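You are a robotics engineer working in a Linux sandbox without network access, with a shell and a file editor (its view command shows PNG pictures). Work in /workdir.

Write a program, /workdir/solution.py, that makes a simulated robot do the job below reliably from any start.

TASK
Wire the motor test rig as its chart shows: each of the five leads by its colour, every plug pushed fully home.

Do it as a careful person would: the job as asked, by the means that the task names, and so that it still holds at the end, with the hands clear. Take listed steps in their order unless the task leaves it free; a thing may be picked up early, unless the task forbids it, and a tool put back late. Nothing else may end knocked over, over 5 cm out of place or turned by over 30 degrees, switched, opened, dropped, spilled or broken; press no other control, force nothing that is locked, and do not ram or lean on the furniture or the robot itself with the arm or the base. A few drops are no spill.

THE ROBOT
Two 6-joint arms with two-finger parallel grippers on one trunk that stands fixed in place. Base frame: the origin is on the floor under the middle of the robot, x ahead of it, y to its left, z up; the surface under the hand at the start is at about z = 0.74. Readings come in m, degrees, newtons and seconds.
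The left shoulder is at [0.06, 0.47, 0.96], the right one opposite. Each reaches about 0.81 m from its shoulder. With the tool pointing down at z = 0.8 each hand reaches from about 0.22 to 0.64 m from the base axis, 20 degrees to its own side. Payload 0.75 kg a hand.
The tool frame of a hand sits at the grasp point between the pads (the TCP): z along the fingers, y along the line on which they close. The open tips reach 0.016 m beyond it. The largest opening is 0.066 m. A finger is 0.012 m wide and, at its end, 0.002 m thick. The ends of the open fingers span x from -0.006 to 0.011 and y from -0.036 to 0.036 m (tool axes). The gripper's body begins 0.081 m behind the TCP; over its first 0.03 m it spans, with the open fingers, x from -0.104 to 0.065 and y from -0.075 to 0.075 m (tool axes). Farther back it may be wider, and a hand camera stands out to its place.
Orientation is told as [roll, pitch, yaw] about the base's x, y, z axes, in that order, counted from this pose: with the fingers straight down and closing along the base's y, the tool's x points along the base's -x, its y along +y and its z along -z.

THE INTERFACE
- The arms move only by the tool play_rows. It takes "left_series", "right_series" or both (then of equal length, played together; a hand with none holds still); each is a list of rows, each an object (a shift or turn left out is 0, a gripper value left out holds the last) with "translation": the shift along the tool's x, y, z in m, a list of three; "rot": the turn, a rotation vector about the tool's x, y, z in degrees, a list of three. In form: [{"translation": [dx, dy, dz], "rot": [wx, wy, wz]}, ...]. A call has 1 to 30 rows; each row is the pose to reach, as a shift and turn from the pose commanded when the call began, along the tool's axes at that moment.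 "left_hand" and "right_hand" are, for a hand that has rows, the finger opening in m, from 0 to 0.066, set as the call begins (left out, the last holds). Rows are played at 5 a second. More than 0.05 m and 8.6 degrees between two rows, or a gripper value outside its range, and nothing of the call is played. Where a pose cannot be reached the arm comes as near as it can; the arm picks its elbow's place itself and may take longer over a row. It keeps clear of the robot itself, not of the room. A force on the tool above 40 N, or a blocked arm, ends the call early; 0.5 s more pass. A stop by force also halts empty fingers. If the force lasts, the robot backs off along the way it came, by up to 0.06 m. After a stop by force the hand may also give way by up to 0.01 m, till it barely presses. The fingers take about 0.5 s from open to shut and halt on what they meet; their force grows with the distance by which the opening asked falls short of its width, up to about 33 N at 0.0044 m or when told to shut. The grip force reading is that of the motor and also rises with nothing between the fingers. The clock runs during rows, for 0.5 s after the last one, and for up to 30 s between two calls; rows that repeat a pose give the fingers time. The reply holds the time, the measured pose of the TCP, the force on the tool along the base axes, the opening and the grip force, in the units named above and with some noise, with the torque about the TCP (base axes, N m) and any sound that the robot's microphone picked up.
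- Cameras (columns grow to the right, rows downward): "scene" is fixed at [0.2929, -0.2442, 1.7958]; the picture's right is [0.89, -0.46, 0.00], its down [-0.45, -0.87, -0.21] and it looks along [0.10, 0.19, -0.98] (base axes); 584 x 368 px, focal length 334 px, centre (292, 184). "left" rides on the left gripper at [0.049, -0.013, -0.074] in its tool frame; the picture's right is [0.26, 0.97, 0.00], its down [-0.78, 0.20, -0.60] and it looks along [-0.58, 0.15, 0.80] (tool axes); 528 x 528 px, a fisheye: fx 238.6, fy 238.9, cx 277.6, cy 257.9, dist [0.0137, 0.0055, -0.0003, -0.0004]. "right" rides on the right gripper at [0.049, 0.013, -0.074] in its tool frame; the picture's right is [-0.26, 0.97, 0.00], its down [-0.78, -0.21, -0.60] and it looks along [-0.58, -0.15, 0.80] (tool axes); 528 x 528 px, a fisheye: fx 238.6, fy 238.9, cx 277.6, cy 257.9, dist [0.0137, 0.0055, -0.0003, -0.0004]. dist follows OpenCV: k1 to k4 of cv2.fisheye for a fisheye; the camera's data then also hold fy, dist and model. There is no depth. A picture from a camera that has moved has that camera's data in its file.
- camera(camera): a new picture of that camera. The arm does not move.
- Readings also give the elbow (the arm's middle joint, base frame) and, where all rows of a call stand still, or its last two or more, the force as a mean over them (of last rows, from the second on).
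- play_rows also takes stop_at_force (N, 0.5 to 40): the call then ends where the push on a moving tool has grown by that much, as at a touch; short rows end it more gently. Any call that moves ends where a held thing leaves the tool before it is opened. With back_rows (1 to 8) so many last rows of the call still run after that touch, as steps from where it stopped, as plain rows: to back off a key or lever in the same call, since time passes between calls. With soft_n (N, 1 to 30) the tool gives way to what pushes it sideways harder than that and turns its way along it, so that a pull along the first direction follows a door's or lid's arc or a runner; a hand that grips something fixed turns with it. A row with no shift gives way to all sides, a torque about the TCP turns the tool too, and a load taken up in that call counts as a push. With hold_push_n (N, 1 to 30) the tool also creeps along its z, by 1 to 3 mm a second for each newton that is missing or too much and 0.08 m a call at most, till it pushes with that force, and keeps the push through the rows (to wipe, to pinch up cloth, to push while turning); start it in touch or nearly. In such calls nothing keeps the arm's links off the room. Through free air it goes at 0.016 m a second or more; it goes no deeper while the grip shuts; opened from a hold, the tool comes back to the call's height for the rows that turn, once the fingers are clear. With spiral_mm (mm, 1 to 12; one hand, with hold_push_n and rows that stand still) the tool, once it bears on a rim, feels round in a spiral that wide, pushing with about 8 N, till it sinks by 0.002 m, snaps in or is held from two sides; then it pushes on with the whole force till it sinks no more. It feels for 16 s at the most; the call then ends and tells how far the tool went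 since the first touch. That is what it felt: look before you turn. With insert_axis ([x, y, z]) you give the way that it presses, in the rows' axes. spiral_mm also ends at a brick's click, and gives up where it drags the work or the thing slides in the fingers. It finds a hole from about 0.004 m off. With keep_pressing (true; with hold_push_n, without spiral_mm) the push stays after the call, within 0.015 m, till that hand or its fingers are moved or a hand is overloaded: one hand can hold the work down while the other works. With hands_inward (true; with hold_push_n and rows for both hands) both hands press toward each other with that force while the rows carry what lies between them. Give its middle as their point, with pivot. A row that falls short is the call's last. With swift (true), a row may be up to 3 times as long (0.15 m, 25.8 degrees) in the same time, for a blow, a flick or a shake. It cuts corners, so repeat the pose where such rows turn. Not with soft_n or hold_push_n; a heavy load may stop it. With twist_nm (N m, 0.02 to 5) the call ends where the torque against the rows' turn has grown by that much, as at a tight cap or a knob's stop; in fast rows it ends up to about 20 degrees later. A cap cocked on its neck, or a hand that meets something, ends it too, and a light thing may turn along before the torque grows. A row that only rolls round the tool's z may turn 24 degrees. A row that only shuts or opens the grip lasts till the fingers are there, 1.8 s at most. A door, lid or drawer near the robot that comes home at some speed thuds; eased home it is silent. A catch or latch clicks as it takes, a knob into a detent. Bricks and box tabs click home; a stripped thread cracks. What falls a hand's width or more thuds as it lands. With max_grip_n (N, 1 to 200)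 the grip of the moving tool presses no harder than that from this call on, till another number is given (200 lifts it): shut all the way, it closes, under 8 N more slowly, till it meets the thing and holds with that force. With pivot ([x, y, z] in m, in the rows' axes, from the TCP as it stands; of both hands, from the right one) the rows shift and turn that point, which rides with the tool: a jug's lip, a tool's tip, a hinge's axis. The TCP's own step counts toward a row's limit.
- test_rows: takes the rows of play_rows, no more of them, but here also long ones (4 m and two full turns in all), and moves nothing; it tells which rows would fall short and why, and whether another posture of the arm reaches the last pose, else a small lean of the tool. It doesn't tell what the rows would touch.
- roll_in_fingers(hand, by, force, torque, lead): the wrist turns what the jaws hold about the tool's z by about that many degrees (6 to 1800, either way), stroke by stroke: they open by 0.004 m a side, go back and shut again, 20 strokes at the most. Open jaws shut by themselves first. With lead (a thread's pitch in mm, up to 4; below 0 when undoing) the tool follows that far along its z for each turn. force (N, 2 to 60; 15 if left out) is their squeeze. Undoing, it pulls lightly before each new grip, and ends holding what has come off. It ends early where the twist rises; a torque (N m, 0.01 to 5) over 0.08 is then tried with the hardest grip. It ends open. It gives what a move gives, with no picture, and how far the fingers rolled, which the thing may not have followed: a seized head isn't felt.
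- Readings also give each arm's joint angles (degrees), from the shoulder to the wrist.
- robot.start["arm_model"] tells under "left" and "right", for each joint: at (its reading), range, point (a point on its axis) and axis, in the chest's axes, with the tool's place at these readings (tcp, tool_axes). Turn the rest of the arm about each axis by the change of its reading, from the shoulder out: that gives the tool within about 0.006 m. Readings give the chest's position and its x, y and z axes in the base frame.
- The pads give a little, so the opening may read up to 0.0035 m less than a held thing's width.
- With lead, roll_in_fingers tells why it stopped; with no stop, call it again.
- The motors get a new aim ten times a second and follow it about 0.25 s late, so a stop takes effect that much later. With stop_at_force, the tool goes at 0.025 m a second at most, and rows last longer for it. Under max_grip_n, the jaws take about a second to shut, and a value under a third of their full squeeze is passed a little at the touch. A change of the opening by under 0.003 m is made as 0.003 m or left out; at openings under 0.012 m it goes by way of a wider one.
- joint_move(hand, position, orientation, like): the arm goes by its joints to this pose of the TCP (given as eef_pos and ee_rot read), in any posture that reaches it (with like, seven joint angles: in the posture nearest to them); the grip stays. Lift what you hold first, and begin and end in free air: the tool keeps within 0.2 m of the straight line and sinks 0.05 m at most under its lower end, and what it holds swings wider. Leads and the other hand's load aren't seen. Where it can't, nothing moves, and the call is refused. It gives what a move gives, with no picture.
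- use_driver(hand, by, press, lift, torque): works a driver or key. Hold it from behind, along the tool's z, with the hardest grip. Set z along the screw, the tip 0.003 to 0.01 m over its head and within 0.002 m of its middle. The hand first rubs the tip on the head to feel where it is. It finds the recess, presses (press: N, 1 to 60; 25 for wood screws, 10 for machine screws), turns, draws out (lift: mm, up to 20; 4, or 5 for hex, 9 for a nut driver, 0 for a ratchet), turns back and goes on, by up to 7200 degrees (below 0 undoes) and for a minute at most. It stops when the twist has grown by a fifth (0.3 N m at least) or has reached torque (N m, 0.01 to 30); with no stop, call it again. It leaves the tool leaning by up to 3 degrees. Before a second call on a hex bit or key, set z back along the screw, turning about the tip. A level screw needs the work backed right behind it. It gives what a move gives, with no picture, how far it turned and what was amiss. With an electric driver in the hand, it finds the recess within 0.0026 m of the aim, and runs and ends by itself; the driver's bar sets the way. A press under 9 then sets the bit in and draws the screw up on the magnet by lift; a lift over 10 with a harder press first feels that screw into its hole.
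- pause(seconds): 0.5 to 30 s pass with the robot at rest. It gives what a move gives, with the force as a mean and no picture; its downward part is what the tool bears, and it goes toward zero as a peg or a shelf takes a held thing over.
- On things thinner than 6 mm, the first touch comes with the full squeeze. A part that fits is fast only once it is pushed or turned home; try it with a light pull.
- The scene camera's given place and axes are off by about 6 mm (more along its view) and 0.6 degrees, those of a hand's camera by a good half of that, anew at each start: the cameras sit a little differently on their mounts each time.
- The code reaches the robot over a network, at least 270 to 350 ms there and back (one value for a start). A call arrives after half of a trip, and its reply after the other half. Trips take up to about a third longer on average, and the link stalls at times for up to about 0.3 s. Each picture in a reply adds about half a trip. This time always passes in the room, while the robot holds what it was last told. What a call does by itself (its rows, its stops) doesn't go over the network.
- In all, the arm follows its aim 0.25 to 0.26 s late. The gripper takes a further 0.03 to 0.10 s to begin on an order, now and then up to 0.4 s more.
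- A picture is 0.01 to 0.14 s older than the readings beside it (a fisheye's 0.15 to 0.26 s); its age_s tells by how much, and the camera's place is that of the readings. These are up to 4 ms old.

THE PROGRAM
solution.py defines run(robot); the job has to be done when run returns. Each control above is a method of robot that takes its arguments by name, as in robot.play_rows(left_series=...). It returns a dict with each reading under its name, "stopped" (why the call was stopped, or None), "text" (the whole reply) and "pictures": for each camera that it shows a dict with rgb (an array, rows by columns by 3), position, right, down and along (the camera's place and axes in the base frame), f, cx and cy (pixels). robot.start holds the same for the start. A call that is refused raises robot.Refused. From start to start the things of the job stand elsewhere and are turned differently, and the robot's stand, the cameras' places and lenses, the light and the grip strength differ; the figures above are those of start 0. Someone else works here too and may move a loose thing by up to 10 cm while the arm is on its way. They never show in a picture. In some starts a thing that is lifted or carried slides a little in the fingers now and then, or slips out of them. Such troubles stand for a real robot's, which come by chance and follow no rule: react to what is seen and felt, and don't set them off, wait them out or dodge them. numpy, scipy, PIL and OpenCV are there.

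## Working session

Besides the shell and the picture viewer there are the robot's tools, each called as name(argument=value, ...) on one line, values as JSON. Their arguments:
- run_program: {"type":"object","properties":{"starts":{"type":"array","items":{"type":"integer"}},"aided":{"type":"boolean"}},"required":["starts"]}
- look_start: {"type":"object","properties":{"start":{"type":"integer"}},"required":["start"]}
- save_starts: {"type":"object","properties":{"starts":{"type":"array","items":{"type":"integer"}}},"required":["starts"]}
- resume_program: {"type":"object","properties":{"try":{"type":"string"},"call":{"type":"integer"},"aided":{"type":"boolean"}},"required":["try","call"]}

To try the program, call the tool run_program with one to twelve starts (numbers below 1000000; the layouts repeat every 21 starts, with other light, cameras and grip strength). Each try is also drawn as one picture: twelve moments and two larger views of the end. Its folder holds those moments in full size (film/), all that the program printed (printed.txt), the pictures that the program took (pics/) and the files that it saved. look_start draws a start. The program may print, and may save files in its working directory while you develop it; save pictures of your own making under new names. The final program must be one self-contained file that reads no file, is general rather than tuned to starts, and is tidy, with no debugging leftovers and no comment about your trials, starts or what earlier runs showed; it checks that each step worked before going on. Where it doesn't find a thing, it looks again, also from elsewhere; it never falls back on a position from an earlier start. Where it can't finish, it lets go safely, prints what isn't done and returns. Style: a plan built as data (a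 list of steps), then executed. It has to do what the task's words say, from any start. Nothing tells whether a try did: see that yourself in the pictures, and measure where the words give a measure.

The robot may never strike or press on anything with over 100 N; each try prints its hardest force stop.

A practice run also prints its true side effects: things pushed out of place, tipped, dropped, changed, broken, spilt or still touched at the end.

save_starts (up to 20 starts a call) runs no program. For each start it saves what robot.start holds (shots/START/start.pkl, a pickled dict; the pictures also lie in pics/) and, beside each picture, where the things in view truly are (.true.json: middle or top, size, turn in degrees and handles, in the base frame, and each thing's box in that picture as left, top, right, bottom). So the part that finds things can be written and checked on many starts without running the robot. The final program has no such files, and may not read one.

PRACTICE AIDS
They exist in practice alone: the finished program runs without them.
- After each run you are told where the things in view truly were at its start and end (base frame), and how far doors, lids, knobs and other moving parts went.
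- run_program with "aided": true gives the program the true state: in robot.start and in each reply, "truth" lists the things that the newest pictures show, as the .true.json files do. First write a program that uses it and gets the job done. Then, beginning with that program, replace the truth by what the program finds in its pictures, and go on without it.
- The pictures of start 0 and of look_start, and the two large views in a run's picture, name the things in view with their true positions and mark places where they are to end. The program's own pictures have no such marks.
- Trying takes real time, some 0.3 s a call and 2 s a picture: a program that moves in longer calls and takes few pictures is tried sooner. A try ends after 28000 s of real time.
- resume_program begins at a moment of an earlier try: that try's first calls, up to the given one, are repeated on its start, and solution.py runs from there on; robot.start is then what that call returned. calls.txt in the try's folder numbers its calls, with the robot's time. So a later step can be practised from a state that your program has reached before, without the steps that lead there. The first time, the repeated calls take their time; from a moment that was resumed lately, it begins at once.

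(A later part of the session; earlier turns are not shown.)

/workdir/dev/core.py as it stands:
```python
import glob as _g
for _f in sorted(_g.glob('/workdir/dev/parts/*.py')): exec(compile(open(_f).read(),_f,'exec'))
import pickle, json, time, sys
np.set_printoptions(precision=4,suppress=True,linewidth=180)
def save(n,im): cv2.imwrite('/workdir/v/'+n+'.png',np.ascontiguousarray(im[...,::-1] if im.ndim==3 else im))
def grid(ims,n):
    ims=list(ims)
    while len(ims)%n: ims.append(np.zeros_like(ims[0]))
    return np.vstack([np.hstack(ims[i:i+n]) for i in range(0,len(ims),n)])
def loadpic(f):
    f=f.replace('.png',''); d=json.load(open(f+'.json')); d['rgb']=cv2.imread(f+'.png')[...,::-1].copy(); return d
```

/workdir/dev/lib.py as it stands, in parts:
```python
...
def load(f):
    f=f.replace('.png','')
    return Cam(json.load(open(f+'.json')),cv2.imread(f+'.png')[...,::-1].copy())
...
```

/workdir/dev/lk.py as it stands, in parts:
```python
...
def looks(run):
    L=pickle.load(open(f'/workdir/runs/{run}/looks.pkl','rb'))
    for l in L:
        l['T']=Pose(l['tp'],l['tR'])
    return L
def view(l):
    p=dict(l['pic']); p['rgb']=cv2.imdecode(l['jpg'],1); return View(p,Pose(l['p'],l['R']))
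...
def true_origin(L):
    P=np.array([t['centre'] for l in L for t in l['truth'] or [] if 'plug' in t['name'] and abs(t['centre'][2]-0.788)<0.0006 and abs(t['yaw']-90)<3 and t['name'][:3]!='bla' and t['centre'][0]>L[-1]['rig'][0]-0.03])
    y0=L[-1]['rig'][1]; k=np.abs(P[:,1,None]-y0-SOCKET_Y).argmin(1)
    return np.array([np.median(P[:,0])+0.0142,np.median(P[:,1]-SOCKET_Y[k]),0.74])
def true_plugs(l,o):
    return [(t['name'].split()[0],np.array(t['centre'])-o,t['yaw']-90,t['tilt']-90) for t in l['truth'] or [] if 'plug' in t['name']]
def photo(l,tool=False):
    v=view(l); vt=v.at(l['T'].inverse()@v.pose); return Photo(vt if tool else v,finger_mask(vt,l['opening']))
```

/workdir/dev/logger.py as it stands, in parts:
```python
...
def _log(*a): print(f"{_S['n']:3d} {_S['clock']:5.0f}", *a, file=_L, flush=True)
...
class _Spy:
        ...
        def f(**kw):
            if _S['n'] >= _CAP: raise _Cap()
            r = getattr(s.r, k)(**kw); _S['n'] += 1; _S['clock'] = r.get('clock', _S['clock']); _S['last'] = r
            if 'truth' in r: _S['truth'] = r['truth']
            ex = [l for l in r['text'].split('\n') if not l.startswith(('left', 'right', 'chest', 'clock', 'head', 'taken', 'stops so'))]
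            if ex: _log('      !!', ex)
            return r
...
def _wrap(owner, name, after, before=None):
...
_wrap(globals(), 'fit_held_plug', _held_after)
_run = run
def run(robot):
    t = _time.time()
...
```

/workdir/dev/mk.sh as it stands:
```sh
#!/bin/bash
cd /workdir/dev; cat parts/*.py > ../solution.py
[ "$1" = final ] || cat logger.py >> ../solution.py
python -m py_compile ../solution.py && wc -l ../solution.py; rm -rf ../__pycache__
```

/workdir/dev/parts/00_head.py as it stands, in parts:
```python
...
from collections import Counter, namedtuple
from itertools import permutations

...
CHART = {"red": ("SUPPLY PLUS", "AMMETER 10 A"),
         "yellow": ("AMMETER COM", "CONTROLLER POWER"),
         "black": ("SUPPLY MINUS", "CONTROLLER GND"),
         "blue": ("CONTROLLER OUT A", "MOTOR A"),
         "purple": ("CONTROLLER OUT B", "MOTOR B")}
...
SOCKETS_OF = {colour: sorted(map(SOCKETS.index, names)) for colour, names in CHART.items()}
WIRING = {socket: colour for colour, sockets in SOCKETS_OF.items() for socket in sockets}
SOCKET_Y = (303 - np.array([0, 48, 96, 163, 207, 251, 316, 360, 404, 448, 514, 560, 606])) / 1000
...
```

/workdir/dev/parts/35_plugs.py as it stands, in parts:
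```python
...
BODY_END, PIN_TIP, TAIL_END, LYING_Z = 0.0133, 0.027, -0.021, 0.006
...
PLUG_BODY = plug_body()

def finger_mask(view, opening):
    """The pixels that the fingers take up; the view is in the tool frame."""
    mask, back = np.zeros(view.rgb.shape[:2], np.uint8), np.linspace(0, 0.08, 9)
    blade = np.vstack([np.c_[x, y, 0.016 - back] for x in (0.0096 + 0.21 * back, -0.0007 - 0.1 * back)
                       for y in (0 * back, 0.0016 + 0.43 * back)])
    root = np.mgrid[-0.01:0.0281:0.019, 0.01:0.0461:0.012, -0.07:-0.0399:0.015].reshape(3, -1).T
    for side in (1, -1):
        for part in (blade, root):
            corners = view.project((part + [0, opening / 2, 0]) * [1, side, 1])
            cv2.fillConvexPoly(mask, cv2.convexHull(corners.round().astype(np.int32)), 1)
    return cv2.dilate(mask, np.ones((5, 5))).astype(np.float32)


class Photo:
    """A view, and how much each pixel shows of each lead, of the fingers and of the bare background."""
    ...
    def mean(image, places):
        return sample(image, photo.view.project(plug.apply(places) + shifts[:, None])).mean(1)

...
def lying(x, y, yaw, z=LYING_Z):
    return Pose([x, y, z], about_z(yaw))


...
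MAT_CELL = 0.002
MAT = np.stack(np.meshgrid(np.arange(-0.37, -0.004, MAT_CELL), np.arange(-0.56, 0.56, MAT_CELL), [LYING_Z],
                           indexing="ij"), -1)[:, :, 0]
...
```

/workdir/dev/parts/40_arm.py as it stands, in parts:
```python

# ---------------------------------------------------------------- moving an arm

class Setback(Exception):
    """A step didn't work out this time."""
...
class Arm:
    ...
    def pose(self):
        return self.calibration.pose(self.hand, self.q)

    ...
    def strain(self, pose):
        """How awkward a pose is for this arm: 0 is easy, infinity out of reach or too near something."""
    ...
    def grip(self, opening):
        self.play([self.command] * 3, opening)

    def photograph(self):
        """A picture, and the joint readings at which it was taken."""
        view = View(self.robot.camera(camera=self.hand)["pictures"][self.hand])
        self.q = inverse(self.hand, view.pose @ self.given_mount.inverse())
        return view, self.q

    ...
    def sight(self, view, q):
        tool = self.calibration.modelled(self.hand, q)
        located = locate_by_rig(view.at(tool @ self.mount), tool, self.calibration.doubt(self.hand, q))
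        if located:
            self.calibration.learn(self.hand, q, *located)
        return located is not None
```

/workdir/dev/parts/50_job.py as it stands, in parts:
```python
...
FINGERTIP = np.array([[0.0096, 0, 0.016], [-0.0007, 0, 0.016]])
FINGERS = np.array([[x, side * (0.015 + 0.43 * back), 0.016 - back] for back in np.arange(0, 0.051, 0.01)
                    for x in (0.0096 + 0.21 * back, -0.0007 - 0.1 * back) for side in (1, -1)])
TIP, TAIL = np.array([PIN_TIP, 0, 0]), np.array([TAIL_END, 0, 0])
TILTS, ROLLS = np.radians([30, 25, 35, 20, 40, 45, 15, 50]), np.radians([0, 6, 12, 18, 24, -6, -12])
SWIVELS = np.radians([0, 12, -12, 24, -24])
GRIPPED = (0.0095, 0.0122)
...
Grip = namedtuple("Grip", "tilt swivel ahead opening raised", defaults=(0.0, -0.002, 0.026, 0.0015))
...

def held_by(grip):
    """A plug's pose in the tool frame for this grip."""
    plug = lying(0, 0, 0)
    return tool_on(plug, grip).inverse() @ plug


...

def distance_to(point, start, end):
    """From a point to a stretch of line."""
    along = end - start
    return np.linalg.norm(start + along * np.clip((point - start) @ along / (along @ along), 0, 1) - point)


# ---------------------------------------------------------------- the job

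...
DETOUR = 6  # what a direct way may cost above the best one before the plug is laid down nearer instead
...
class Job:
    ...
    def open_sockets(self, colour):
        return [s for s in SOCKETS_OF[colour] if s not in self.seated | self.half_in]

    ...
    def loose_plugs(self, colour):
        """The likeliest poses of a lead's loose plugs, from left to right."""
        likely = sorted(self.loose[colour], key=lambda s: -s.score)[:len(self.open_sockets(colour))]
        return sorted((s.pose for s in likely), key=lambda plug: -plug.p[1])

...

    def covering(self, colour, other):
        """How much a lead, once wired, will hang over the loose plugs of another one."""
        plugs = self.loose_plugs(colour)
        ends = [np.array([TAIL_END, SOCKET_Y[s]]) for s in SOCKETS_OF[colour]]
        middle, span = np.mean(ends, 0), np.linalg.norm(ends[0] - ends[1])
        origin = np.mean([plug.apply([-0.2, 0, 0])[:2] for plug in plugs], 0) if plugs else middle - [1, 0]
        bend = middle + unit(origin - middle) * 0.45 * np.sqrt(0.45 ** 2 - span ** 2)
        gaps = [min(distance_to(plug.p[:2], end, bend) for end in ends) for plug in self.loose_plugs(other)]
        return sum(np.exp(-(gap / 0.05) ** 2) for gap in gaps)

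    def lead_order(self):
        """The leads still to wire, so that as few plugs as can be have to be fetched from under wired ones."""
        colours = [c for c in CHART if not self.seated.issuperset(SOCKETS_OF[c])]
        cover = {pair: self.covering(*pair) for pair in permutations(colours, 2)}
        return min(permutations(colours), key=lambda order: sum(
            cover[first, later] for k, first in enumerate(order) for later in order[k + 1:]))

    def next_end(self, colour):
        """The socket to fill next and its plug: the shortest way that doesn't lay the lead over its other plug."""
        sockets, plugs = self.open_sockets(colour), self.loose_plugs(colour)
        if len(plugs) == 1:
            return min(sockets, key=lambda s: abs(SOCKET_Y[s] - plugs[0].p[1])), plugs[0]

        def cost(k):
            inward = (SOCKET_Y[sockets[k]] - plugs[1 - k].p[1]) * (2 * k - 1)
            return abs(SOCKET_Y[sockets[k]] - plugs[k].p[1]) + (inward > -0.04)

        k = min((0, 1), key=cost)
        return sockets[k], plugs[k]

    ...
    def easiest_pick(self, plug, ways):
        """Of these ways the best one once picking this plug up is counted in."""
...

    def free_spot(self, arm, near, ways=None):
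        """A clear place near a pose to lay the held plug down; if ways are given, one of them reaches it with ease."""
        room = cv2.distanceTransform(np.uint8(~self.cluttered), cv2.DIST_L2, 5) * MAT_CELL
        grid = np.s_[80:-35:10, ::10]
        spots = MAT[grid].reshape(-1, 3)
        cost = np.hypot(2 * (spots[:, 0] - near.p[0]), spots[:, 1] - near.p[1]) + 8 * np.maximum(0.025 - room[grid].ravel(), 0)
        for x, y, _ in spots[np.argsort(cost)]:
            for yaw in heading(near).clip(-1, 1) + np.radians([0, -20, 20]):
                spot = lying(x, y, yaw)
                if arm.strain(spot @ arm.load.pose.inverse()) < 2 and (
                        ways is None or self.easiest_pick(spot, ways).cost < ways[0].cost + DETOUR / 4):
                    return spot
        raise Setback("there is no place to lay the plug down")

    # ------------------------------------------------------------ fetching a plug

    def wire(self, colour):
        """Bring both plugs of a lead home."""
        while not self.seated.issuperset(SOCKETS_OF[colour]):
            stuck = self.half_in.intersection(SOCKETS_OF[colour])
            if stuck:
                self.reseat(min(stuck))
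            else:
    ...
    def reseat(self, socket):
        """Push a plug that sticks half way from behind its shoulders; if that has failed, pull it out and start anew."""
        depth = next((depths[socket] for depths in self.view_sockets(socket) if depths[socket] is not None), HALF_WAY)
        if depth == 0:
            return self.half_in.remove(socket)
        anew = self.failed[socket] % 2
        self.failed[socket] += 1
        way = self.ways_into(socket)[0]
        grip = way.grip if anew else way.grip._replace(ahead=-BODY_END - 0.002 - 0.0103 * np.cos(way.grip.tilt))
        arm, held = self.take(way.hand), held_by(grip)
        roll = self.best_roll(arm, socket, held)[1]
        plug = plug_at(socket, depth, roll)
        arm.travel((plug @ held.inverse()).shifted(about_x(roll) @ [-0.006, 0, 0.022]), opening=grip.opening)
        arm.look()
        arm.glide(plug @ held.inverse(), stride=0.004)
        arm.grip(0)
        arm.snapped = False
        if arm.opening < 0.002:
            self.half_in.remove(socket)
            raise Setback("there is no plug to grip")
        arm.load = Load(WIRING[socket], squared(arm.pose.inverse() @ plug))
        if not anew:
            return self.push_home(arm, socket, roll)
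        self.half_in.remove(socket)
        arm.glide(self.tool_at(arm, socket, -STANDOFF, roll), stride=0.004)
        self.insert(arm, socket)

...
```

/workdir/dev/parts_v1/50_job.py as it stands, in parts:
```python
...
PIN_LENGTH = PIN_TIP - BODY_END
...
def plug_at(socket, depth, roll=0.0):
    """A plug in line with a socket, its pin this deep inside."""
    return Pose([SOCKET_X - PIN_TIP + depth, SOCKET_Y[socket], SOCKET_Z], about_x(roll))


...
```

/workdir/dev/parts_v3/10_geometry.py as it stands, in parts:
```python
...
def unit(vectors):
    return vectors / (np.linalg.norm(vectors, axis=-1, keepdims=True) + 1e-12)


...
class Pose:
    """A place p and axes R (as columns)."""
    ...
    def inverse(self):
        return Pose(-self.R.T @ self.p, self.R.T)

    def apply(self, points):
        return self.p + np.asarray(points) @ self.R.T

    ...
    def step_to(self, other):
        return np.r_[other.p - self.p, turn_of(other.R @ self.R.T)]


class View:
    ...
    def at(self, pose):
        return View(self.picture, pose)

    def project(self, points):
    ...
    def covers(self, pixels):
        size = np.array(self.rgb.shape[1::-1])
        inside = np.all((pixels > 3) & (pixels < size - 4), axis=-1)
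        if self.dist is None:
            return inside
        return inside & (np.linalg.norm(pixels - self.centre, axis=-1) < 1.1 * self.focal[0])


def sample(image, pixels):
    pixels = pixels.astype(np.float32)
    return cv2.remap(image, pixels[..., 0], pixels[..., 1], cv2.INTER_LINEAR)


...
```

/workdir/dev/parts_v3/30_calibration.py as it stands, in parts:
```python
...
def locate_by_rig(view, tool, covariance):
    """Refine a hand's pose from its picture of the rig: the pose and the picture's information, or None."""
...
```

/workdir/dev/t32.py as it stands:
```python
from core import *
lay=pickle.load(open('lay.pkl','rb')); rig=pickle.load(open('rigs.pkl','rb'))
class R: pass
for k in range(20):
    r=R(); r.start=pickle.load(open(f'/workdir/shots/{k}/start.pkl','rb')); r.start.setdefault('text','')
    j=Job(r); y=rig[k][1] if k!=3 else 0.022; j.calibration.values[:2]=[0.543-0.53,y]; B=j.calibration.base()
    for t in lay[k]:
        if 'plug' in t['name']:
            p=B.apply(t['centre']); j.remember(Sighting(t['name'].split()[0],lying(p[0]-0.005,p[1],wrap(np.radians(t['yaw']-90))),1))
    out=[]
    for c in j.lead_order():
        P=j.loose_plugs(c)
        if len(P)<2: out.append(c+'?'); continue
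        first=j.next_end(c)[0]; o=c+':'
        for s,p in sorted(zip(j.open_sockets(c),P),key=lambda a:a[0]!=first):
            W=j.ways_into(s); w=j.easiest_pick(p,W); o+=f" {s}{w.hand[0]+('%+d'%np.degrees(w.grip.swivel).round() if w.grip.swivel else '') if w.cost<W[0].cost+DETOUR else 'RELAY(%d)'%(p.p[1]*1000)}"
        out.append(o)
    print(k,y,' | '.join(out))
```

View /workdir/v/a.png

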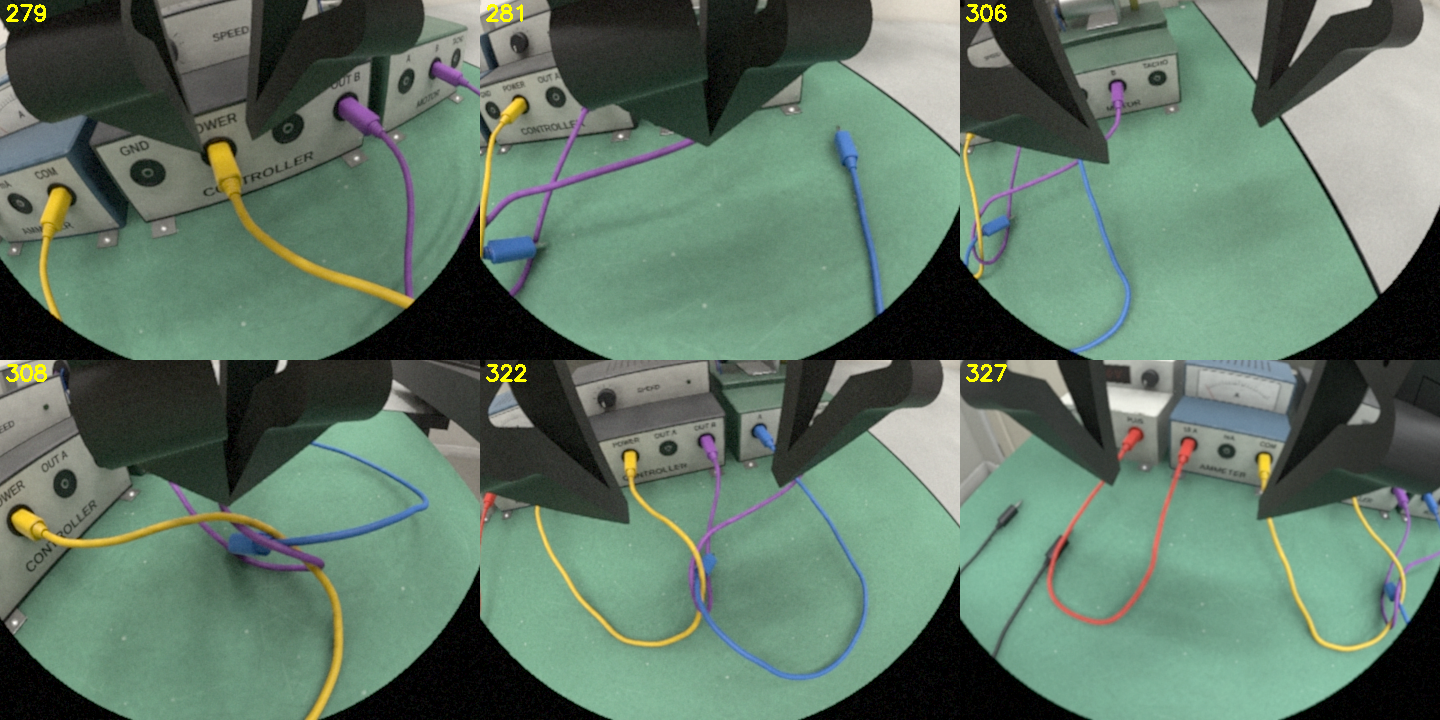

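```bash
cd /workdir/dev; cat > t37.py <<'E'
from lk import *
ims=[]
for run in sys.argv[1:]:
    L=[l for l in looks(run) if l['n']<26 and l['opening']>0.06][:4]
    c=0.002
    G=np.stack(np.meshgrid(np.arange(0.01,-0.40,-c),np.arange(0.48,-0.48,-c),[0.003],indexing='ij'),-1)[:,:,0]
    best=np.full(G.shape[:2],9.); im=np.zeros(G.shape,np.uint8)
    for l in L:
        ph=photo(l); px=ph.view.project(G); d=np.linalg.norm(px-ph.view.centre,axis=-1)/300+np.abs(G[...,1]-ph.view.pose.p[1])*4+5*sample(ph.fingers,px)+5*~ph.view.covers(px)
        m=d<best; best[m]=d[m]; im[m]=sample(ph.view.rgb,px)[m]
    im=(255*(im/200).clip(0,1)**0.7).astype(np.uint8)
    COL=dict(red=(255,0,0),yellow=(255,255,0),black=(0,0,0),blue=(0,120,255),purple=(220,0,255))
    for s,col in WIRING.items(): cv2.circle(im,(int((0.48-SOCKET_Y[s])/c),5),4,COL[col],-1)
    cv2.putText(im,run.split('start')[1],(5,20),0,0.7,(255,255,255),2); ims.append(im)
save('a',grid(ims,3))
E
python t37.py 011_start{0,1,2,3,4,5} 012_start{6,7,8,9,10,11,12,13,14,15,16}
```

```text
(no output)
```

View /workdir/v/a.png

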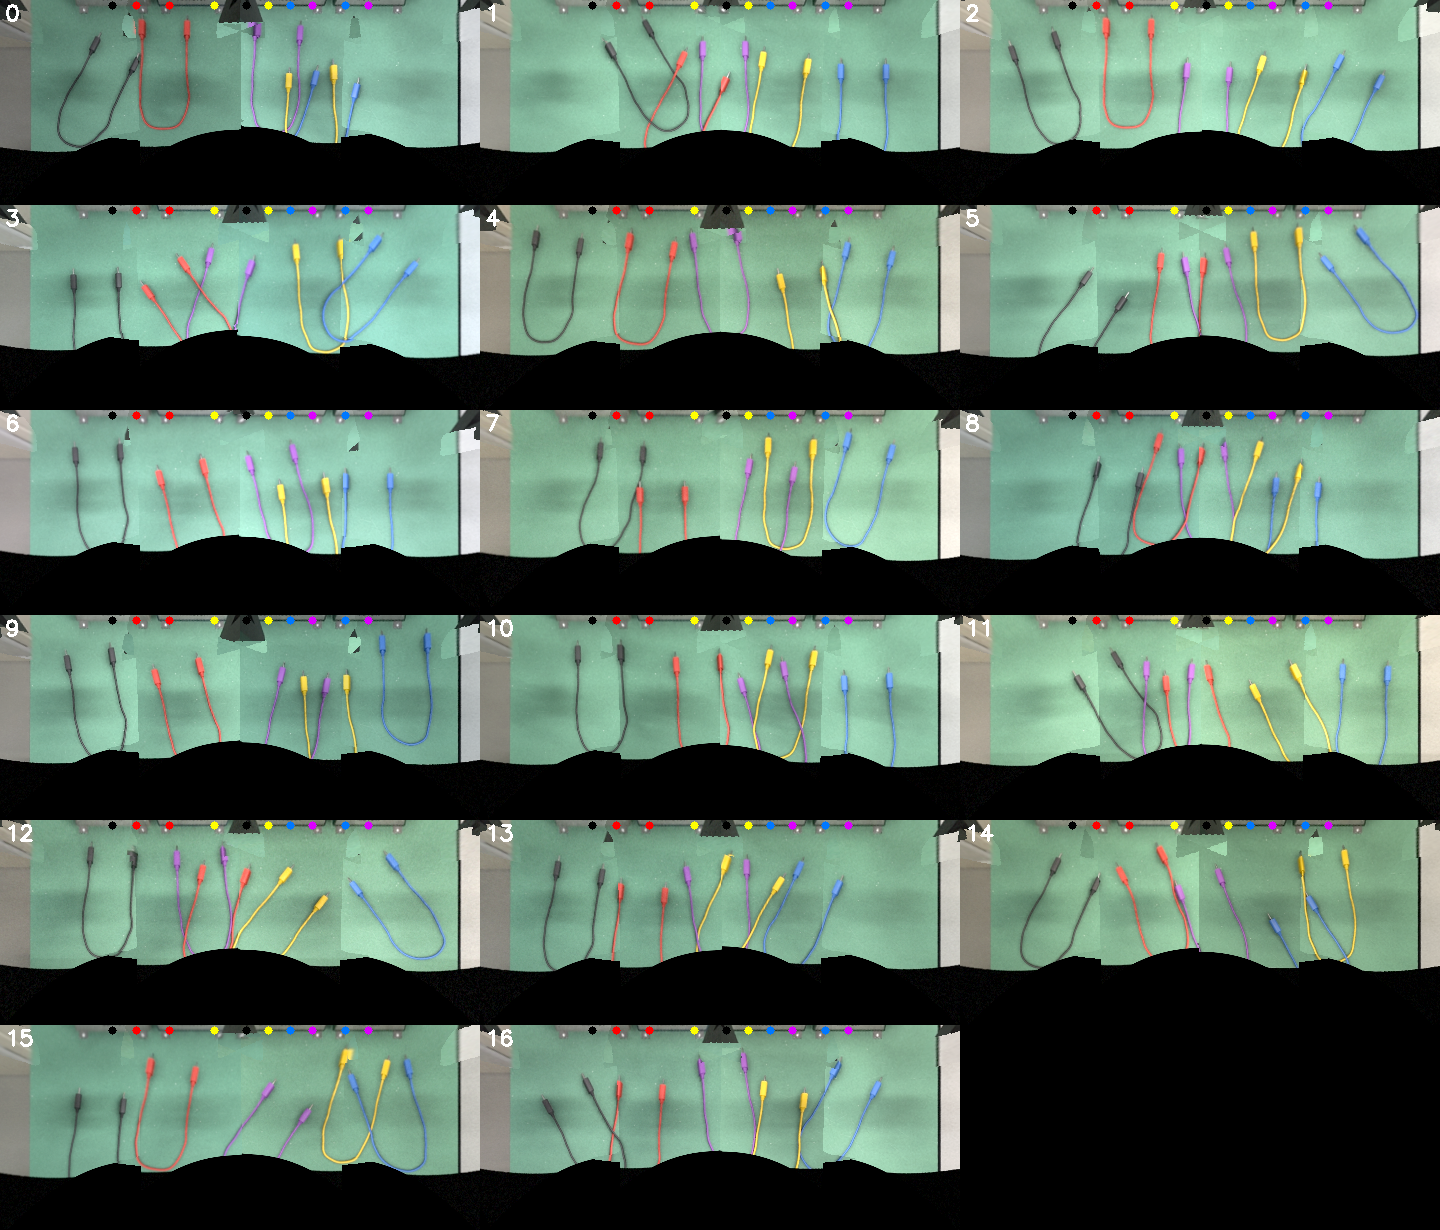

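```bash
cd /workdir/dev; cat > ed.py <<'E'
class F:
    def __init__(s,name):
        import glob; s.f=name if name.endswith('.py') else glob.glob(f'/workdir/dev/parts/{name}*')[0]; s.s=open(s.f).read()
    def rep(s,a,b,n=1):
        assert s.s.count(a)==n,(a,s.s.count(a)); s.s=s.s.replace(a,b); return s
    def between(s,a,b,new):
        assert s.s.count(a)==1,(a,s.s.count(a)); i=s.s.index(a); j=s.s.index(b,i); s.s=s.s[:i]+new+s.s[j:]; return s
    def __enter__(s): return s
    def __exit__(s,t,*a):
        if t is None: open(s.f,'w').write(s.s)
E
cat > edit2.py <<'E'
from ed import F
with F('50') as f:
    f.between('    def covering','    def next_end','''    def covering(self, colour, other):
        """How surely a lead, once wired, will hang over another one that is still loose: 0 to 1."""
        plugs, ends = self.loose_plugs(colour), np.array([[TAIL_END, SOCKET_Y[s]] for s in SOCKETS_OF[colour]])
        middle, span = ends.mean(0), np.ptp(ends[:, 1])
        origin = np.mean([plug.apply(BEND)[:2] for plug in plugs], 0) if plugs else middle - [1, 0]
        loop = np.float32([*ends, middle + unit(origin - middle) * 0.45 * np.sqrt(LEAD_LENGTH ** 2 - span ** 2)])
        gaps = [-cv2.pointPolygonTest(loop, plug.apply(share * BEND)[:2], True)
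                for plug in self.loose_plugs(other) for share in (0, 0.3, 0.6)]
        return np.exp(-(max(min(gaps, default=1), 0) / 0.06) ** 2)

    def way_to_go(self, colour):
        return max((abs(SOCKET_Y[s] - plug.p[1]) for s, plug in zip(self.open_sockets(colour), self.loose_plugs(colour))),
                   default=0)

    def lead_order(self):
        """The leads still to wire: as few as can be are to end up under wired ones, and short ways come first."""
        colours = [c for c in CHART if not self.seated.issuperset(SOCKETS_OF[c])]
        cost = {(first, later): self.covering(first, later) + 3 * self.way_to_go(first)
                for first, later in permutations(colours, 2)}
        return min(permutations(colours), key=lambda order: sum(cost[pair] for pair in combinations(order, 2)))

''')
    f.between('def distance_to','# ------------------------------------------------------------'+'---- the job','')
    f.rep('TIP, TAIL = np.array([PIN_TIP, 0, 0]), np.array([TAIL_END, 0, 0])','''TIP, TAIL = np.array([PIN_TIP, 0, 0]), np.array([TAIL_END, 0, 0])
LEAD_LENGTH, BEND = 0.45, np.array([-0.2, 0, 0])  # a loose lead lies in a U that turns this far behind its plugs''')
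    f.rep('''way.grip._replace(ahead=-BODY_END - 0.002 - 0.0103 * np.cos(way.grip.tilt))''','''behind_shoulders(way.grip.tilt)''')
    f.rep('''        if arm.opening < 0.002:
''','''        if anew and arm.opening < GRIPPED[0]:
''')
    f.rep('''def held_by(grip):''','''def behind_shoulders(tilt):
    """The grip that puts the fingertips' front corners just behind a plug's body, a little under its axis."""
    return Grip(tilt, ahead=-BODY_END - 0.002 - TIP_WIDTH * np.cos(tilt), raised=LYING_Z - 0.002 - TIP_WIDTH * np.sin(tilt))


def held_by(grip):''')
    f.rep('''FINGERS = ''','''TIP_WIDTH = np.ptp(FINGERTIP[:, 0])
FINGERS = ''')
    f.between('    def free_spot','    # ------------------------------------------------------------ fetching','''    def free_spot(self, arm, near, ways=None):
        """A clear place near a pose to lay the held plug down; if ways are given, one of them reaches it with ease.

        Once let go, the plug may swing into line with the bend of its lead.
        """
        room = cv2.distanceTransform(np.uint8(~self.cluttered), cv2.DIST_L2, 5) * MAT_CELL
        grid, bend = np.s_[80:-35:10, ::10], near.apply(BEND)
        spots = MAT[grid].reshape(-1, 3)
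        cost = np.hypot(2 * (spots[:, 0] - near.p[0]), spots[:, 1] - near.p[1]) + 8 * np.maximum(0.025 - room[grid].ravel(), 0)
        for swing in (1, 0):
            for x, y, _ in spots[np.argsort(cost)]:
                in_line = np.arctan2(y - bend[1], x - bend[0])
                for yaw in in_line.clip(-1, 1) + np.radians([0, -20, 20, -40, 40]):
                    spot, swung = lying(x, y, yaw), lying(x, y, yaw + swing * (in_line - yaw))
                    if arm.strain(spot @ arm.load.pose.inverse()) < 2:
                        if ways is None or self.easiest_pick(swung, ways).cost < ways[0].cost + DETOUR / 2:
                            return spot
                        break
        raise Setback("there is no place to lay the plug down")

''')
with F('00') as f: f.rep('import permutations','import combinations, permutations')
with F('logger.py') as f:
    f.rep('''_run = run
''','''def _loaded(r, a, p, pt, f, **k):
    if f not in _PEEK: return
    sn = a.snapped; v, q = a.photograph(); t = a.pose
    loc = locate_by_rig(v.at(t @ a.mount), t, np.diag(np.r_[[0.002] * 3, [0.015] * 3] ** 2))
    if loc:
        e, d = p.step_to(loc[0]), t.step_to(loc[0]); _log('    peek', a.hand, f, sn, 'vs aim', e[:3] * 1000, np.degrees(e[3:]), 'vs read', d[:3] * 1000, np.degrees(d[3:]))
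_PEEK = (8, 12, 15, 18)
_wrap(Arm, 'press', _loaded)
_run = run
''')
E
python edit2.py && ./mk.sh && python t32.py
```

```text
1657 ../solution.py
0 -0.028 purple? | red: 2l 3l | yellow: 5r 7r | blue: 10r 8r | black: 1l 6l+12
1 -0.004 red: 2l 3l | yellow: 5l-12 7r | blue: 8r 10r | purple: 11r 9r+12 | black: 1l 6l
2 0.012 red: 2l 3l | yellow: 5l-12 7r | blue: 8r 10r | purple: 11r 9r+12 | black: 6l 1l
3 0.022 red: 2l 3l | yellow: 5l-24 7r | blue: 8r 10r | purple: 11r+12 9RELAY(61) | black: 6l 1l+12
4 0.022000000000000002 red: 2l 3l | yellow: 5RELAY(-120) 7r | blue: 8r 10r | purple: 11r 9r+12 | black: 6l+12 1l
5 -0.04 red: 2l 3l | yellow: 5r 7r | blue: 8r+12 10r+12 | purple: 11r 9r | black: 1l 6RELAY(168)
6 0.02 red: 2l 3l | yellow: 5l-12 7r | blue: 8r 10r | purple: 11r 9r | black: 6l 1l+12
7 -0.036000000000000004 red: 2l 3l | purple: 11r 9r | yellow: 5r 7r | blue: 8r 10r | black: 1l 6RELAY(162)
8 0.022000000000000002 red: 2l 3l | yellow: 5l-12 7r | blue: 10r 8r | purple: 11r 9r+12 | black: 1l+12 6l
9 0.008000000000000004 red: 2l 3l | purple: 11r 9r | yellow: 5l-24 7r | blue: 8r 10r | black: 6l 1l
10 -0.104 red: 2l 3l-24 | yellow: 5r 7r | blue: 8r-12 10r-12 | purple: 11r 9r | black: 6RELAY(222) 1l
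11 0.08600000000000001 red: 2l 3l | yellow: 5l-12 7r-12 | blue: 8r 10r | purple: 11r+24 9RELAY(92) | black: 1l 6l
12 -0.034 blue: 8r+12 10r+12 | red: 2l 3l | yellow: 5l 7r | purple: 11r 9r+24 | black: 6RELAY(218) 1l+12
13 0.0019999999999999983 red: 3l 2l | yellow: 7r 5l | blue: 10r 8r | purple: 11r 9r+12 | black: 6l+12 1l+12
14 0.022000000000000002 blue: 10r-12 8r-12 | purple: 11r 9r | red: 2l 3l | black: 1l 6l+12 | yellow: 5RELAY(-200) 7r-12
15 0.004 red: 2l 3l | yellow: 5RELAY(-187) 7r | blue: 8r 10r | purple: 11r 9r | black: 6l 1l+12
16 0.06 red: 2l+12 3l | yellow: 5l 7r | blue: 8r 10r | purple: 11r 9r+24 | black: 6l 1l
17 0.068 red: 2l 3l | yellow: 5l 7l-12 | blue: 8r 10r | purple: 11r 9r+24 | black: 6l+12 1l
18 0.006000000000000002 red: 2l 3l+12 | yellow: 5l-12 7r | blue: 8r-12 10r-12 | purple? | black: 6l+12 1l+12
19 0.0019999999999999983 red: 2l 3l | yellow: 5l-12 7r | blue: 8r 10r | purple: 11r 9r | black: 6l+12 1l
```

```bash
cd /workdir/dev; cat > edit3.py <<'E'
from ed import F
with F('50') as f:
    f.rep('''        loop = np.float32([*ends, middle + unit(origin - middle) * 0.45 * np.sqrt(LEAD_LENGTH ** 2 - span ** 2)])''',
    '''        lean = unit(unit(origin - middle) - [0.7, 0])
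        loop = np.float32([*ends, middle + lean * 0.45 * np.sqrt(LEAD_LENGTH ** 2 - span ** 2)])''')
    f.rep('''        """The leads still to wire: as few as can be are to end up under wired ones, and short ways come first."""''',
    '''        """The leads still to wire, so that they are drawn from under wired ones as little as can be; short ways first."""''')
    f.rep('''self.covering(first, later) + 3 * self.way_to_go(first)''','''self.covering(first, later) * (0.05 + self.way_to_go(later)) + 0.3 * self.way_to_go(first)''')
E
python edit3.py && ./mk.sh && python t32.py | cut -c1-150
```

```text
1658 ../solution.py
0 -0.028 yellow: 5r 7r | blue: 10r 8r | purple? | black: 1l 6l+12 | red: 2l 3l
1 -0.004 red: 2l 3l | yellow: 5l-12 7r | blue: 8r 10r | purple: 11r 9r+12 | black: 1l 6l
2 0.012 red: 2l 3l | yellow: 5l-12 7r | blue: 8r 10r | purple: 11r 9r+12 | black: 6l 1l
3 0.022 purple: 11r+12 9RELAY(61) | red: 2l 3l | yellow: 5l-24 7r | blue: 8r 10r | black: 6l 1l+12
4 0.022000000000000002 red: 2l 3l | yellow: 5RELAY(-120) 7r | blue: 8r 10r | purple: 11r 9r+12 | black: 6l+12 1l
5 -0.04 red: 2l 3l | yellow: 5r 7r | blue: 8r+12 10r+12 | purple: 11r 9r | black: 1l 6RELAY(168)
6 0.02 red: 2l 3l | purple: 11r 9r | yellow: 5l-12 7r | blue: 8r 10r | black: 6l 1l+12
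7 -0.036000000000000004 black: 1l 6RELAY(162) | red: 2l 3l | yellow: 5r 7r | blue: 8r 10r | purple: 11r 9r
8 0.022000000000000002 red: 2l 3l | yellow: 5l-12 7r | blue: 10r 8r | purple: 11r 9r+12 | black: 1l+12 6l
9 0.008000000000000004 red: 2l 3l | yellow: 5l-24 7r | blue: 8r 10r | purple: 11r 9r | black: 6l 1l
10 -0.104 red: 2l 3l-24 | yellow: 5r 7r | blue: 8r-12 10r-12 | purple: 11r 9r | black: 6RELAY(222) 1l
11 0.08600000000000001 purple: 11r+24 9RELAY(92) | black: 1l 6l | red: 2l 3l | yellow: 5l-12 7r-12 | blue: 8r 10r
12 -0.034 blue: 8r+12 10r+12 | purple: 11r 9r+24 | red: 2l 3l | yellow: 5l 7r | black: 6RELAY(218) 1l+12
13 0.0019999999999999983 blue: 10r 8r | purple: 11r 9r+12 | red: 3l 2l | yellow: 7r 5l | black: 6l+12 1l+12
14 0.022000000000000002 red: 2l 3l | yellow: 5RELAY(-200) 7r-12 | blue: 10r-12 8r-12 | purple: 11r 9r | black: 1l 6l+12
15 0.004 red: 2l 3l | yellow: 5RELAY(-187) 7r | blue: 8r 10r | purple: 11r 9r | black: 6l 1l+12
16 0.06 red: 2l+12 3l | yellow: 5l 7r | blue: 8r 10r | purple: 11r 9r+24 | black: 6l 1l
17 0.068 red: 2l 3l | purple: 11r 9r+24 | yellow: 5l 7l-12 | blue: 8r 10r | black: 6l+12 1l
18 0.006000000000000002 red: 2l 3l+12 | yellow: 5l-12 7r | blue: 8r-12 10r-12 | purple? | black: 6l+12 1l+12
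19 0.0019999999999999983 red: 2l 3l | yellow: 5l-12 7r | blue: 8r 10r | purple: 11r 9r | black: 6l+12 1l
```

```bash
cd /workdir/dev; grep -E "^(17[1-7]|21[0-7]) " ../runs/012_start16/log.txt | grep -vE "sight|saw" | cut -c1-175; python - <<'E'
from lk import *
for l in looks('012_start16'):
    t=[t['centre'] for t in l['truth'] or [] if t['name']=='yellow test plug' and t['centre'][1]>0.1]
    if t and 160<l['n']<270: print(l['n'],t[0][0],end='; ')
E
```

```text
171   341       true yellow [-12.3  55.7  47.5] [0.528, 0.124, 0.788] 1.0 91
171   341   entry 4.0
172   344   glide [-54.   58.1  35. ] err [ 1.1 -0.7  3.2] [-0.1 -0.4  0. ] dq 0.19 0.04 0.92 0.09 0.32 0.02 F [-3.3  4.2  3.8]
173   346   glide [-51.3  55.1  35. ] err [-5.2  1.7 -0.2] [0.5 0.5 0.8] dq 0.42 -0.02 1.68 0.31 0.56 0.81 F [-13.8  10.7   5.7]
174   346       true purple [-52.4  60.5   5.7] [0.488, 0.129, 0.746] 55.0 90
174   346   close [-53.2  54.2   5.8] y55 p-0.3 r1 from [-52.9  54.2   5.7] y55 p-0.5 r-1
175   349   glide [-51.6  55.1  19.6] err [-3.2 -0.6  7.7] [0.3 0.2 1.2] dq 0.44 -0.32 0.61 0.65 2.06 0.66 F [-19.8  13.8  16.6]
175   349   pinch False [-53.2  54.2   5.8] y55 p-0.3 r1 [-2.  26.   1.5]
176   351   glide [-51.6  55.1  23.1] err [-3.6 -0.4  4.7] [0.3 0.3 0.8] dq 0.45 -0.14 0.89 0.55 1.57 0.41 F [-20.2  15.   15.1]
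176   351   pinch False [-53.2  54.2   5.8] y55 p-0.3 r1 [-2. 26.  5.]
177   353   glide [-55.2  54.6  57.8] err [ -4.5   2.1 -10. ] [0.8 1.4 0.4] dq 0.49 3.37 0.82 0.79 0.54 -0.11 F [-0.2 -2.1 -7.3]
177   353  picked False
177   353  pick left purple [-52.9  54.2   5.7] y55 p-0.5 r-1 tilt 20 sw -12
210   418   travel left [-63.7  55.   76. ] err [ 0.4 -0.1 -0.6] [ 0.1 -0.3  0.2] dq -0.06 0.44 -0.08 0.07 0.24 0.17 F [ 1.1 -2.5  1. ]
211   418       true yellow [-14.2  55.6  47.8] [0.526, 0.124, 0.788] 1.0 90
211   418   entry 4.0
212   421   glide [-53.9  57.6  35.1] err [ 1.2 -0.   1.4] [-0.4 -0.2  0. ] dq 0.02 0.06 1.16 0.40 -0.08 -0.20 F [-5.8  4.7  3. ]
213   423   glide [-51.1  54.8  35.1] err [-7.   1.8 -1. ] [0.8 0.7 1.3] dq 0.27 0.16 1.51 0.44 1.10 1.21 F [-18.3  15.7   8.3]
214   423       true purple [-52.2  59.3   5.9] [0.488, 0.128, 0.746] 58.0 90
214   423   close [-52.5  53.4   5.8] y58 p-0.2 r0 from [-52.6  53.8   5.8] y57 p-0.4 r1
215   426       !! ['stopped in row 8 (left hand): the force on the tool passed its limit at 40 N (the readings are from after the stop); the commanded pose is now the measure
215   426 RECOVER Halted('stopped in row 8 (left hand): the force on the tool passed its limit at 40 N (the readings are from after the stop); the commanded pose is now the me
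216   428   grip 0.026 0.0259 [-209.3 -421.5  220.2]
216   428 PLUG_IN purple [9]
216   428  pick left purple [-52.6  53.8   5.8] y57 p-0.4 r1 tilt 20 sw -12
217   430   glide [-57.8  55.3 120. ] err [ 2.7 -1.1 -2.6] [-0.1 -0.1 -0.7] dq -0.12 2.79 0.48 0.22 -0.50 -0.77 F [ 1.  -0.7 -2.9]
166 0.528; 168 0.528; 171 0.528; 179 0.527; 187 0.527; 195 0.527; 203 0.526; 211 0.526; 220 0.526; 228 0.526; 236 0.526; 244 0.527; 247 0.527; 256 0.526; 259 0.526; 264 0.526; 
```

```bash
cd /workdir/dev; cat > parts/37_leads.py <<'E'


# ---------------------------------------------------------------- seeing the leads

LEAD_LENGTH, LEAD_RADIUS, LEAD_STEP = 0.45, 0.0022, 0.008
FLEXES = np.mgrid[-1:2, -1:2, -1:2].reshape(3, -1).T * np.array([0.13, 0.3])[:, None, None]


def showing(photos, images, points):
    """What each photo's image holds at these points; NaN where they are out of its sight."""
    values = []
    for photo, image in zip(photos, images):
        pixels = photo.view.project(points.reshape(-1, points.shape[-2], 3))
        in_sight = photo.view.covers(pixels) & (sample(photo.fingers, pixels) < 0.5)
        values.append(np.where(in_sight, sample(image, pixels), np.nan).reshape(points.shape[:-1]))
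    return np.array(values)


def trace_lead(photos, colour, plug, length):
    """Follow a lead from a plug's tail through space by a beam search: its points, and how surely each is seen."""
    def evidence(photo):
        own = cv2.GaussianBlur(photo.share[colour], (0, 0), 1.5)
        return np.maximum(np.log(own + 0.08) + 1, 0.6 * (photo.leads - photo.share[colour]) - 1.5 * photo.bare)

    images, flexes = [evidence(photo) for photo in photos], FLEXES.reshape(-1, 3)
    paths = plug.apply([TAIL_END, 0, 0]) + np.mgrid[-1:2, -1:2, -1:2].reshape(3, -1, 1).transpose(1, 2, 0) * 0.003
    ways, totals = np.tile(-plug.R[:, 0], (len(paths), 1)), np.zeros(len(paths))
    for _ in range(int(length / LEAD_STEP)):
        points = paths[:, -1:] + LEAD_STEP * unit(ways[:, None] + flexes)
        points[..., 2] = np.maximum(points[..., 2], LEAD_RADIUS)
        turned = unit(points - paths[:, -1:])
        seen = np.nansum(showing(photos, images, points), 0) / len(photos) ** 0.5
        scores = (totals[:, None] + seen - 5 * ((turned - ways[:, None]) ** 2).sum(2)).ravel()
        order = np.argsort(-scores)[:4000]
        cells = np.c_[points.reshape(-1, 3) / 0.0015, turned.reshape(-1, 3) / 0.25][order].round()
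        kept = order[np.sort(np.unique(cells, axis=0, return_index=True)[1])[:300]]
        paths = np.hstack([paths[kept // len(flexes)], points.reshape(-1, 1, 3)[kept]])
        ways, totals = turned.reshape(-1, 3)[kept], scores[kept]
    own = showing(photos, [photo.share[colour] for photo in photos], paths[0])
    return paths[0], np.sum(own > 0.5, 0) / np.maximum(np.isfinite(own).sum(0), 3)


def taken_by_others(photos, colour, points):
    """Which points lie in a lead of another colour, as every photo that has them in sight agrees."""
    images = [cv2.dilate(photo.leads - photo.share[colour], np.ones((3, 3))) for photo in photos]
    return ~np.any(showing(photos, images, points) < 0.4, 0)
E
sed -i 's/^LEAD_LENGTH, BEND = 0.45, np.array(\[-0.2, 0, 0\])/BEND = np.array([-0.2, 0, 0])/' parts/50_job.py
cat > t38.py <<'E'
from lk import *
run,a,b=sys.argv[1],int(sys.argv[2]),int(sys.argv[3])
L=[l for l in looks(run) if a<=l['n']<=b]; P=[photo(l) for l in L]; print([l['n'] for l in L])
o=true_origin(looks(run)); T=[]
for c,s in zip(sys.argv[4::2],sys.argv[5::2]):
    t=time.time(); path,sure=trace_lead(P,c,plug_at(int(s),PIN_LENGTH),LEAD_LENGTH); T.append((path,sure))
    print(c,round(time.time()-t,1),'end',(path[-1]*1000).round(),[(p*1000).round() for l in L[::-1] for n,p,_,_ in true_plugs(l,o) if n==c][:2]); print(''.join(str(min(int(x*10),9)) for x in sure))
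ims=[]
for l,ph in list(zip(L,P))[:6]:
    im=(255*(ph.view.rgb/200).clip(0,1)**0.7).astype(np.uint8)
    for path,sure in T:
        for p,s in zip(ph.view.project(path),sure): cv2.circle(im,tuple(p.round().astype(int)),1,(255,255,255) if s>0.6 else (255,0,0),-1)
    ims.append(im[::-1,::-1][168:,24:504])
save('a',grid(ims,3))
E
python t38.py 012_start15 320 341 blue 10 purple 11 yellow 5
```

```text
[320, 322, 324, 327, 329, 332, 334, 336, 338, 340]
blue 0.9 end [-120. -117.    8.] [array([-134., -110.,   18.]), array([ -14., -211.,   48.])]
999999999999999996999999999999999999999999979999995265686
purple 0.9 end [-81.  44.  38.] [array([ -14., -145.,   48.]), array([ -15., -257.,   48.])]
999999995999999999999996388231100000000000000000000000000
yellow 0.9 end [  6. -53.  42.] [array([-14.,  52.,  48.]), array([-14., -57.,  48.])]
669999999999999999999999988999965359999999999999999999999
```

View /workdir/v/a.png

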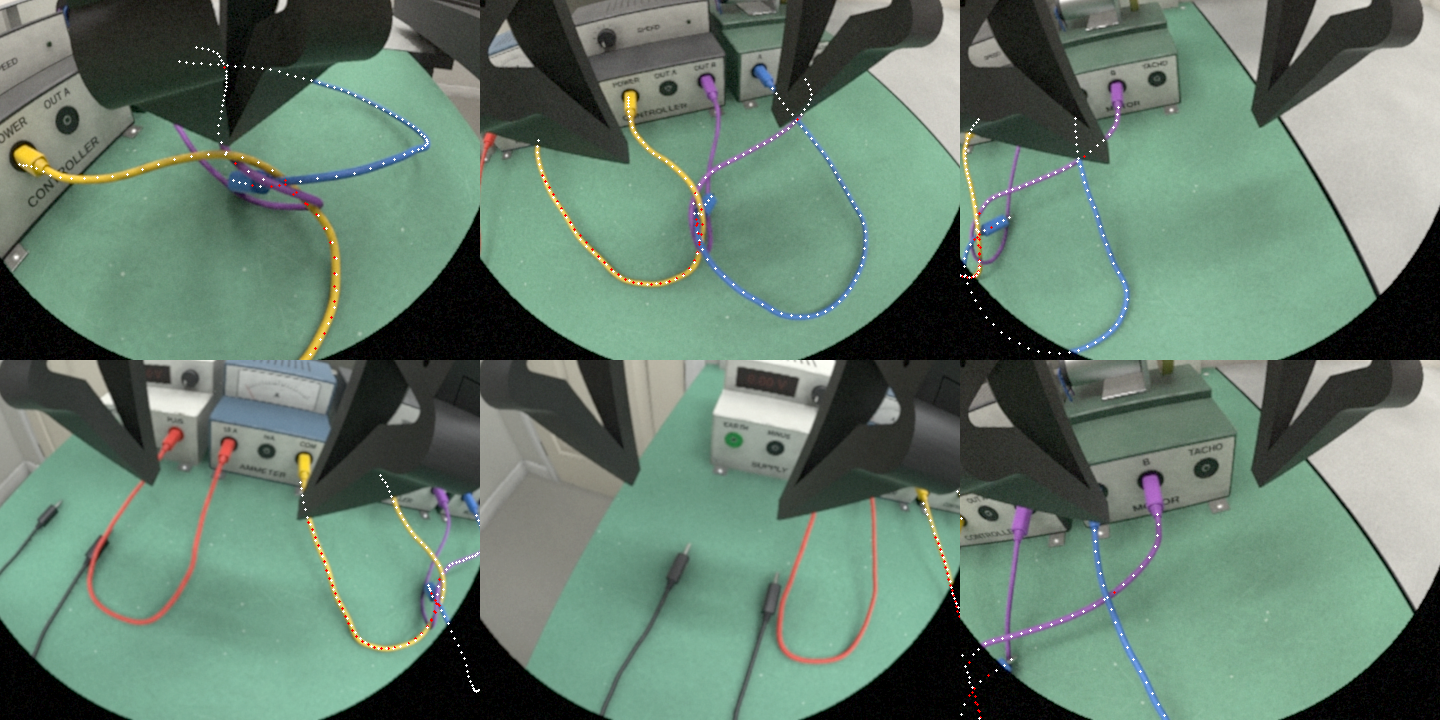

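```bash
cd /workdir/dev; python - <<'E'
from ed import F
with F('37') as f:
    f.rep('0.45, 0.0022','0.41, 0.0022').rep('[0.13, 0.3]','[0.13, 0.3, 0.6]')
    f.rep('0.6 * (photo.leads - photo.share[colour]) - 1.5 * photo.bare','-0.4 - 1.1 * photo.bare')
    f.rep('- 5 * ((turned','- 4 * ((turned')
    f.s+='''

def caught_lead(view, colour, plug, opening):
    """Whether another coloured lead shows in front of the fingertips or the plug that they hold (tool frame)."""
    photo, near = Photo(view, np.zeros(view.rgb.shape[:2], np.float32)), np.zeros(view.rgb.shape[:2], np.uint8)
    blade = finger_blade(0.035) + [0, opening / 2, 0]
    for part in (blade, blade * [1, -1, 1], plug.apply(PLUG_BODY)):
        cv2.fillConvexPoly(near, cv2.convexHull(view.project(part).round().astype(np.int32)), 1)
    others = sum(photo.share[c] for c in CHART if c not in (colour, "black")) * (photo.level.max(2) > 0.45)
    return np.sum(cv2.erode(near, np.ones((7, 7))) * cv2.erode(others, np.ones((3, 3))))
'''
with F('35') as f:
    f.between('def finger_mask','    root = ','''def finger_blade(length):
    """The corners of the left finger's end in the tool frame, with the hand shut."""
    back = np.linspace(0, length, 9)
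    return np.vstack([np.c_[x, y, 0.016 - back] for x in (0.0096 + 0.21 * back, -0.0007 - 0.1 * back)
                      for y in (0 * back, 0.0016 + 0.43 * back)])


def finger_mask(view, opening):
    """The pixels that the fingers take up; the view is in the tool frame."""
    mask, blade = np.zeros(view.rgb.shape[:2], np.uint8), finger_blade(0.08)
''')
E
python t38.py 012_start15 320 341 blue 10 purple 11 yellow 5 red 2; python t38.py 012_start12 385 412 purple 11 black 1 blue 8
cat > t39.py <<'E'
from lk import *
import glob
out=[]
for run in sorted(glob.glob('/workdir/runs/01[12]_*')):
    run=run.split('/')[-1]
    for l in looks(run):
        if 'held' not in l: continue
        v=view(l); v=v.at(l['T'].inverse()@v.pose); out.append((float(caught_lead(v,l['colour'],Pose(*l['anchor']),l['opening'])),run,l['n'],l['colour']))
print(len(out)); print([(round(a),b[-7:],c,d) for a,b,c,d in sorted(out)[::-1][:14]])
E
python t39.py
```

```text
[320, 322, 324, 327, 329, 332, 334, 336, 338, 340]
blue 1.2 end [-150.  -98.   36.] [array([-134., -110.,   18.]), array([ -14., -211.,   48.])]
9999999999999999966999999999999999999999999999999995
purple 1.2 end [ -43. -145.   48.] [array([ -14., -145.,   48.]), array([ -15., -257.,   48.])]
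9999999976999999999999983899665458875423978788888999
yellow 1.2 end [-52. -59.  46.] [array([-14.,  52.,  48.]), array([-14., -57.,  48.])]
6699999999999999999999999999889998055899999999999999
red 1.2 end [-91. 188. 407.] [array([-14., 207.,  48.]), array([-14., 140.,  48.])]
3330000000000300000000000000000000000000000000000000
[385, 387, 389, 392, 394, 397, 399, 401, 403, 405, 407, 410, 412]
purple 1.5 end [-57.  -6.   7.] [array([-26.,   8.,   6.]), array([ -17., -257.,   48.])]
9999999939989999999999999789799996898899999999897787
black 1.6 end [-32. -13.  47.] [array([-14., 255.,  48.]), array([-14., -13.,  48.])]
9999999999999999999999999999999999999999999999999979
blue 1.5 end [ -36. -211.   48.] [array([ -14., -101.,   48.]), array([ -14., -211.,   48.])]
9999999999999999999999999999999999999999999999999999
198
[(283, 'start12', 207, 'yellow'), (166, 'start12', 193, 'yellow'), (98, 'start12', 164, 'yellow'), (88, 'start12', 150, 'yellow'), (2, 'start16', 264, 'purple'), (1, 'start16', 281, 'purple'), (0, 'start13', 201, 'purple'), (0, '_start8', 75, 'yellow'), (0, 'start11', 187, 'purple'), (0, 'start11', 213, 'red'), (0, 'start11', 167, 'purple'), (0, '_start4', 395, 'black'), (0, 'start12', 89, 'red'), (0, 'start10', 55, 'purple')]
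```

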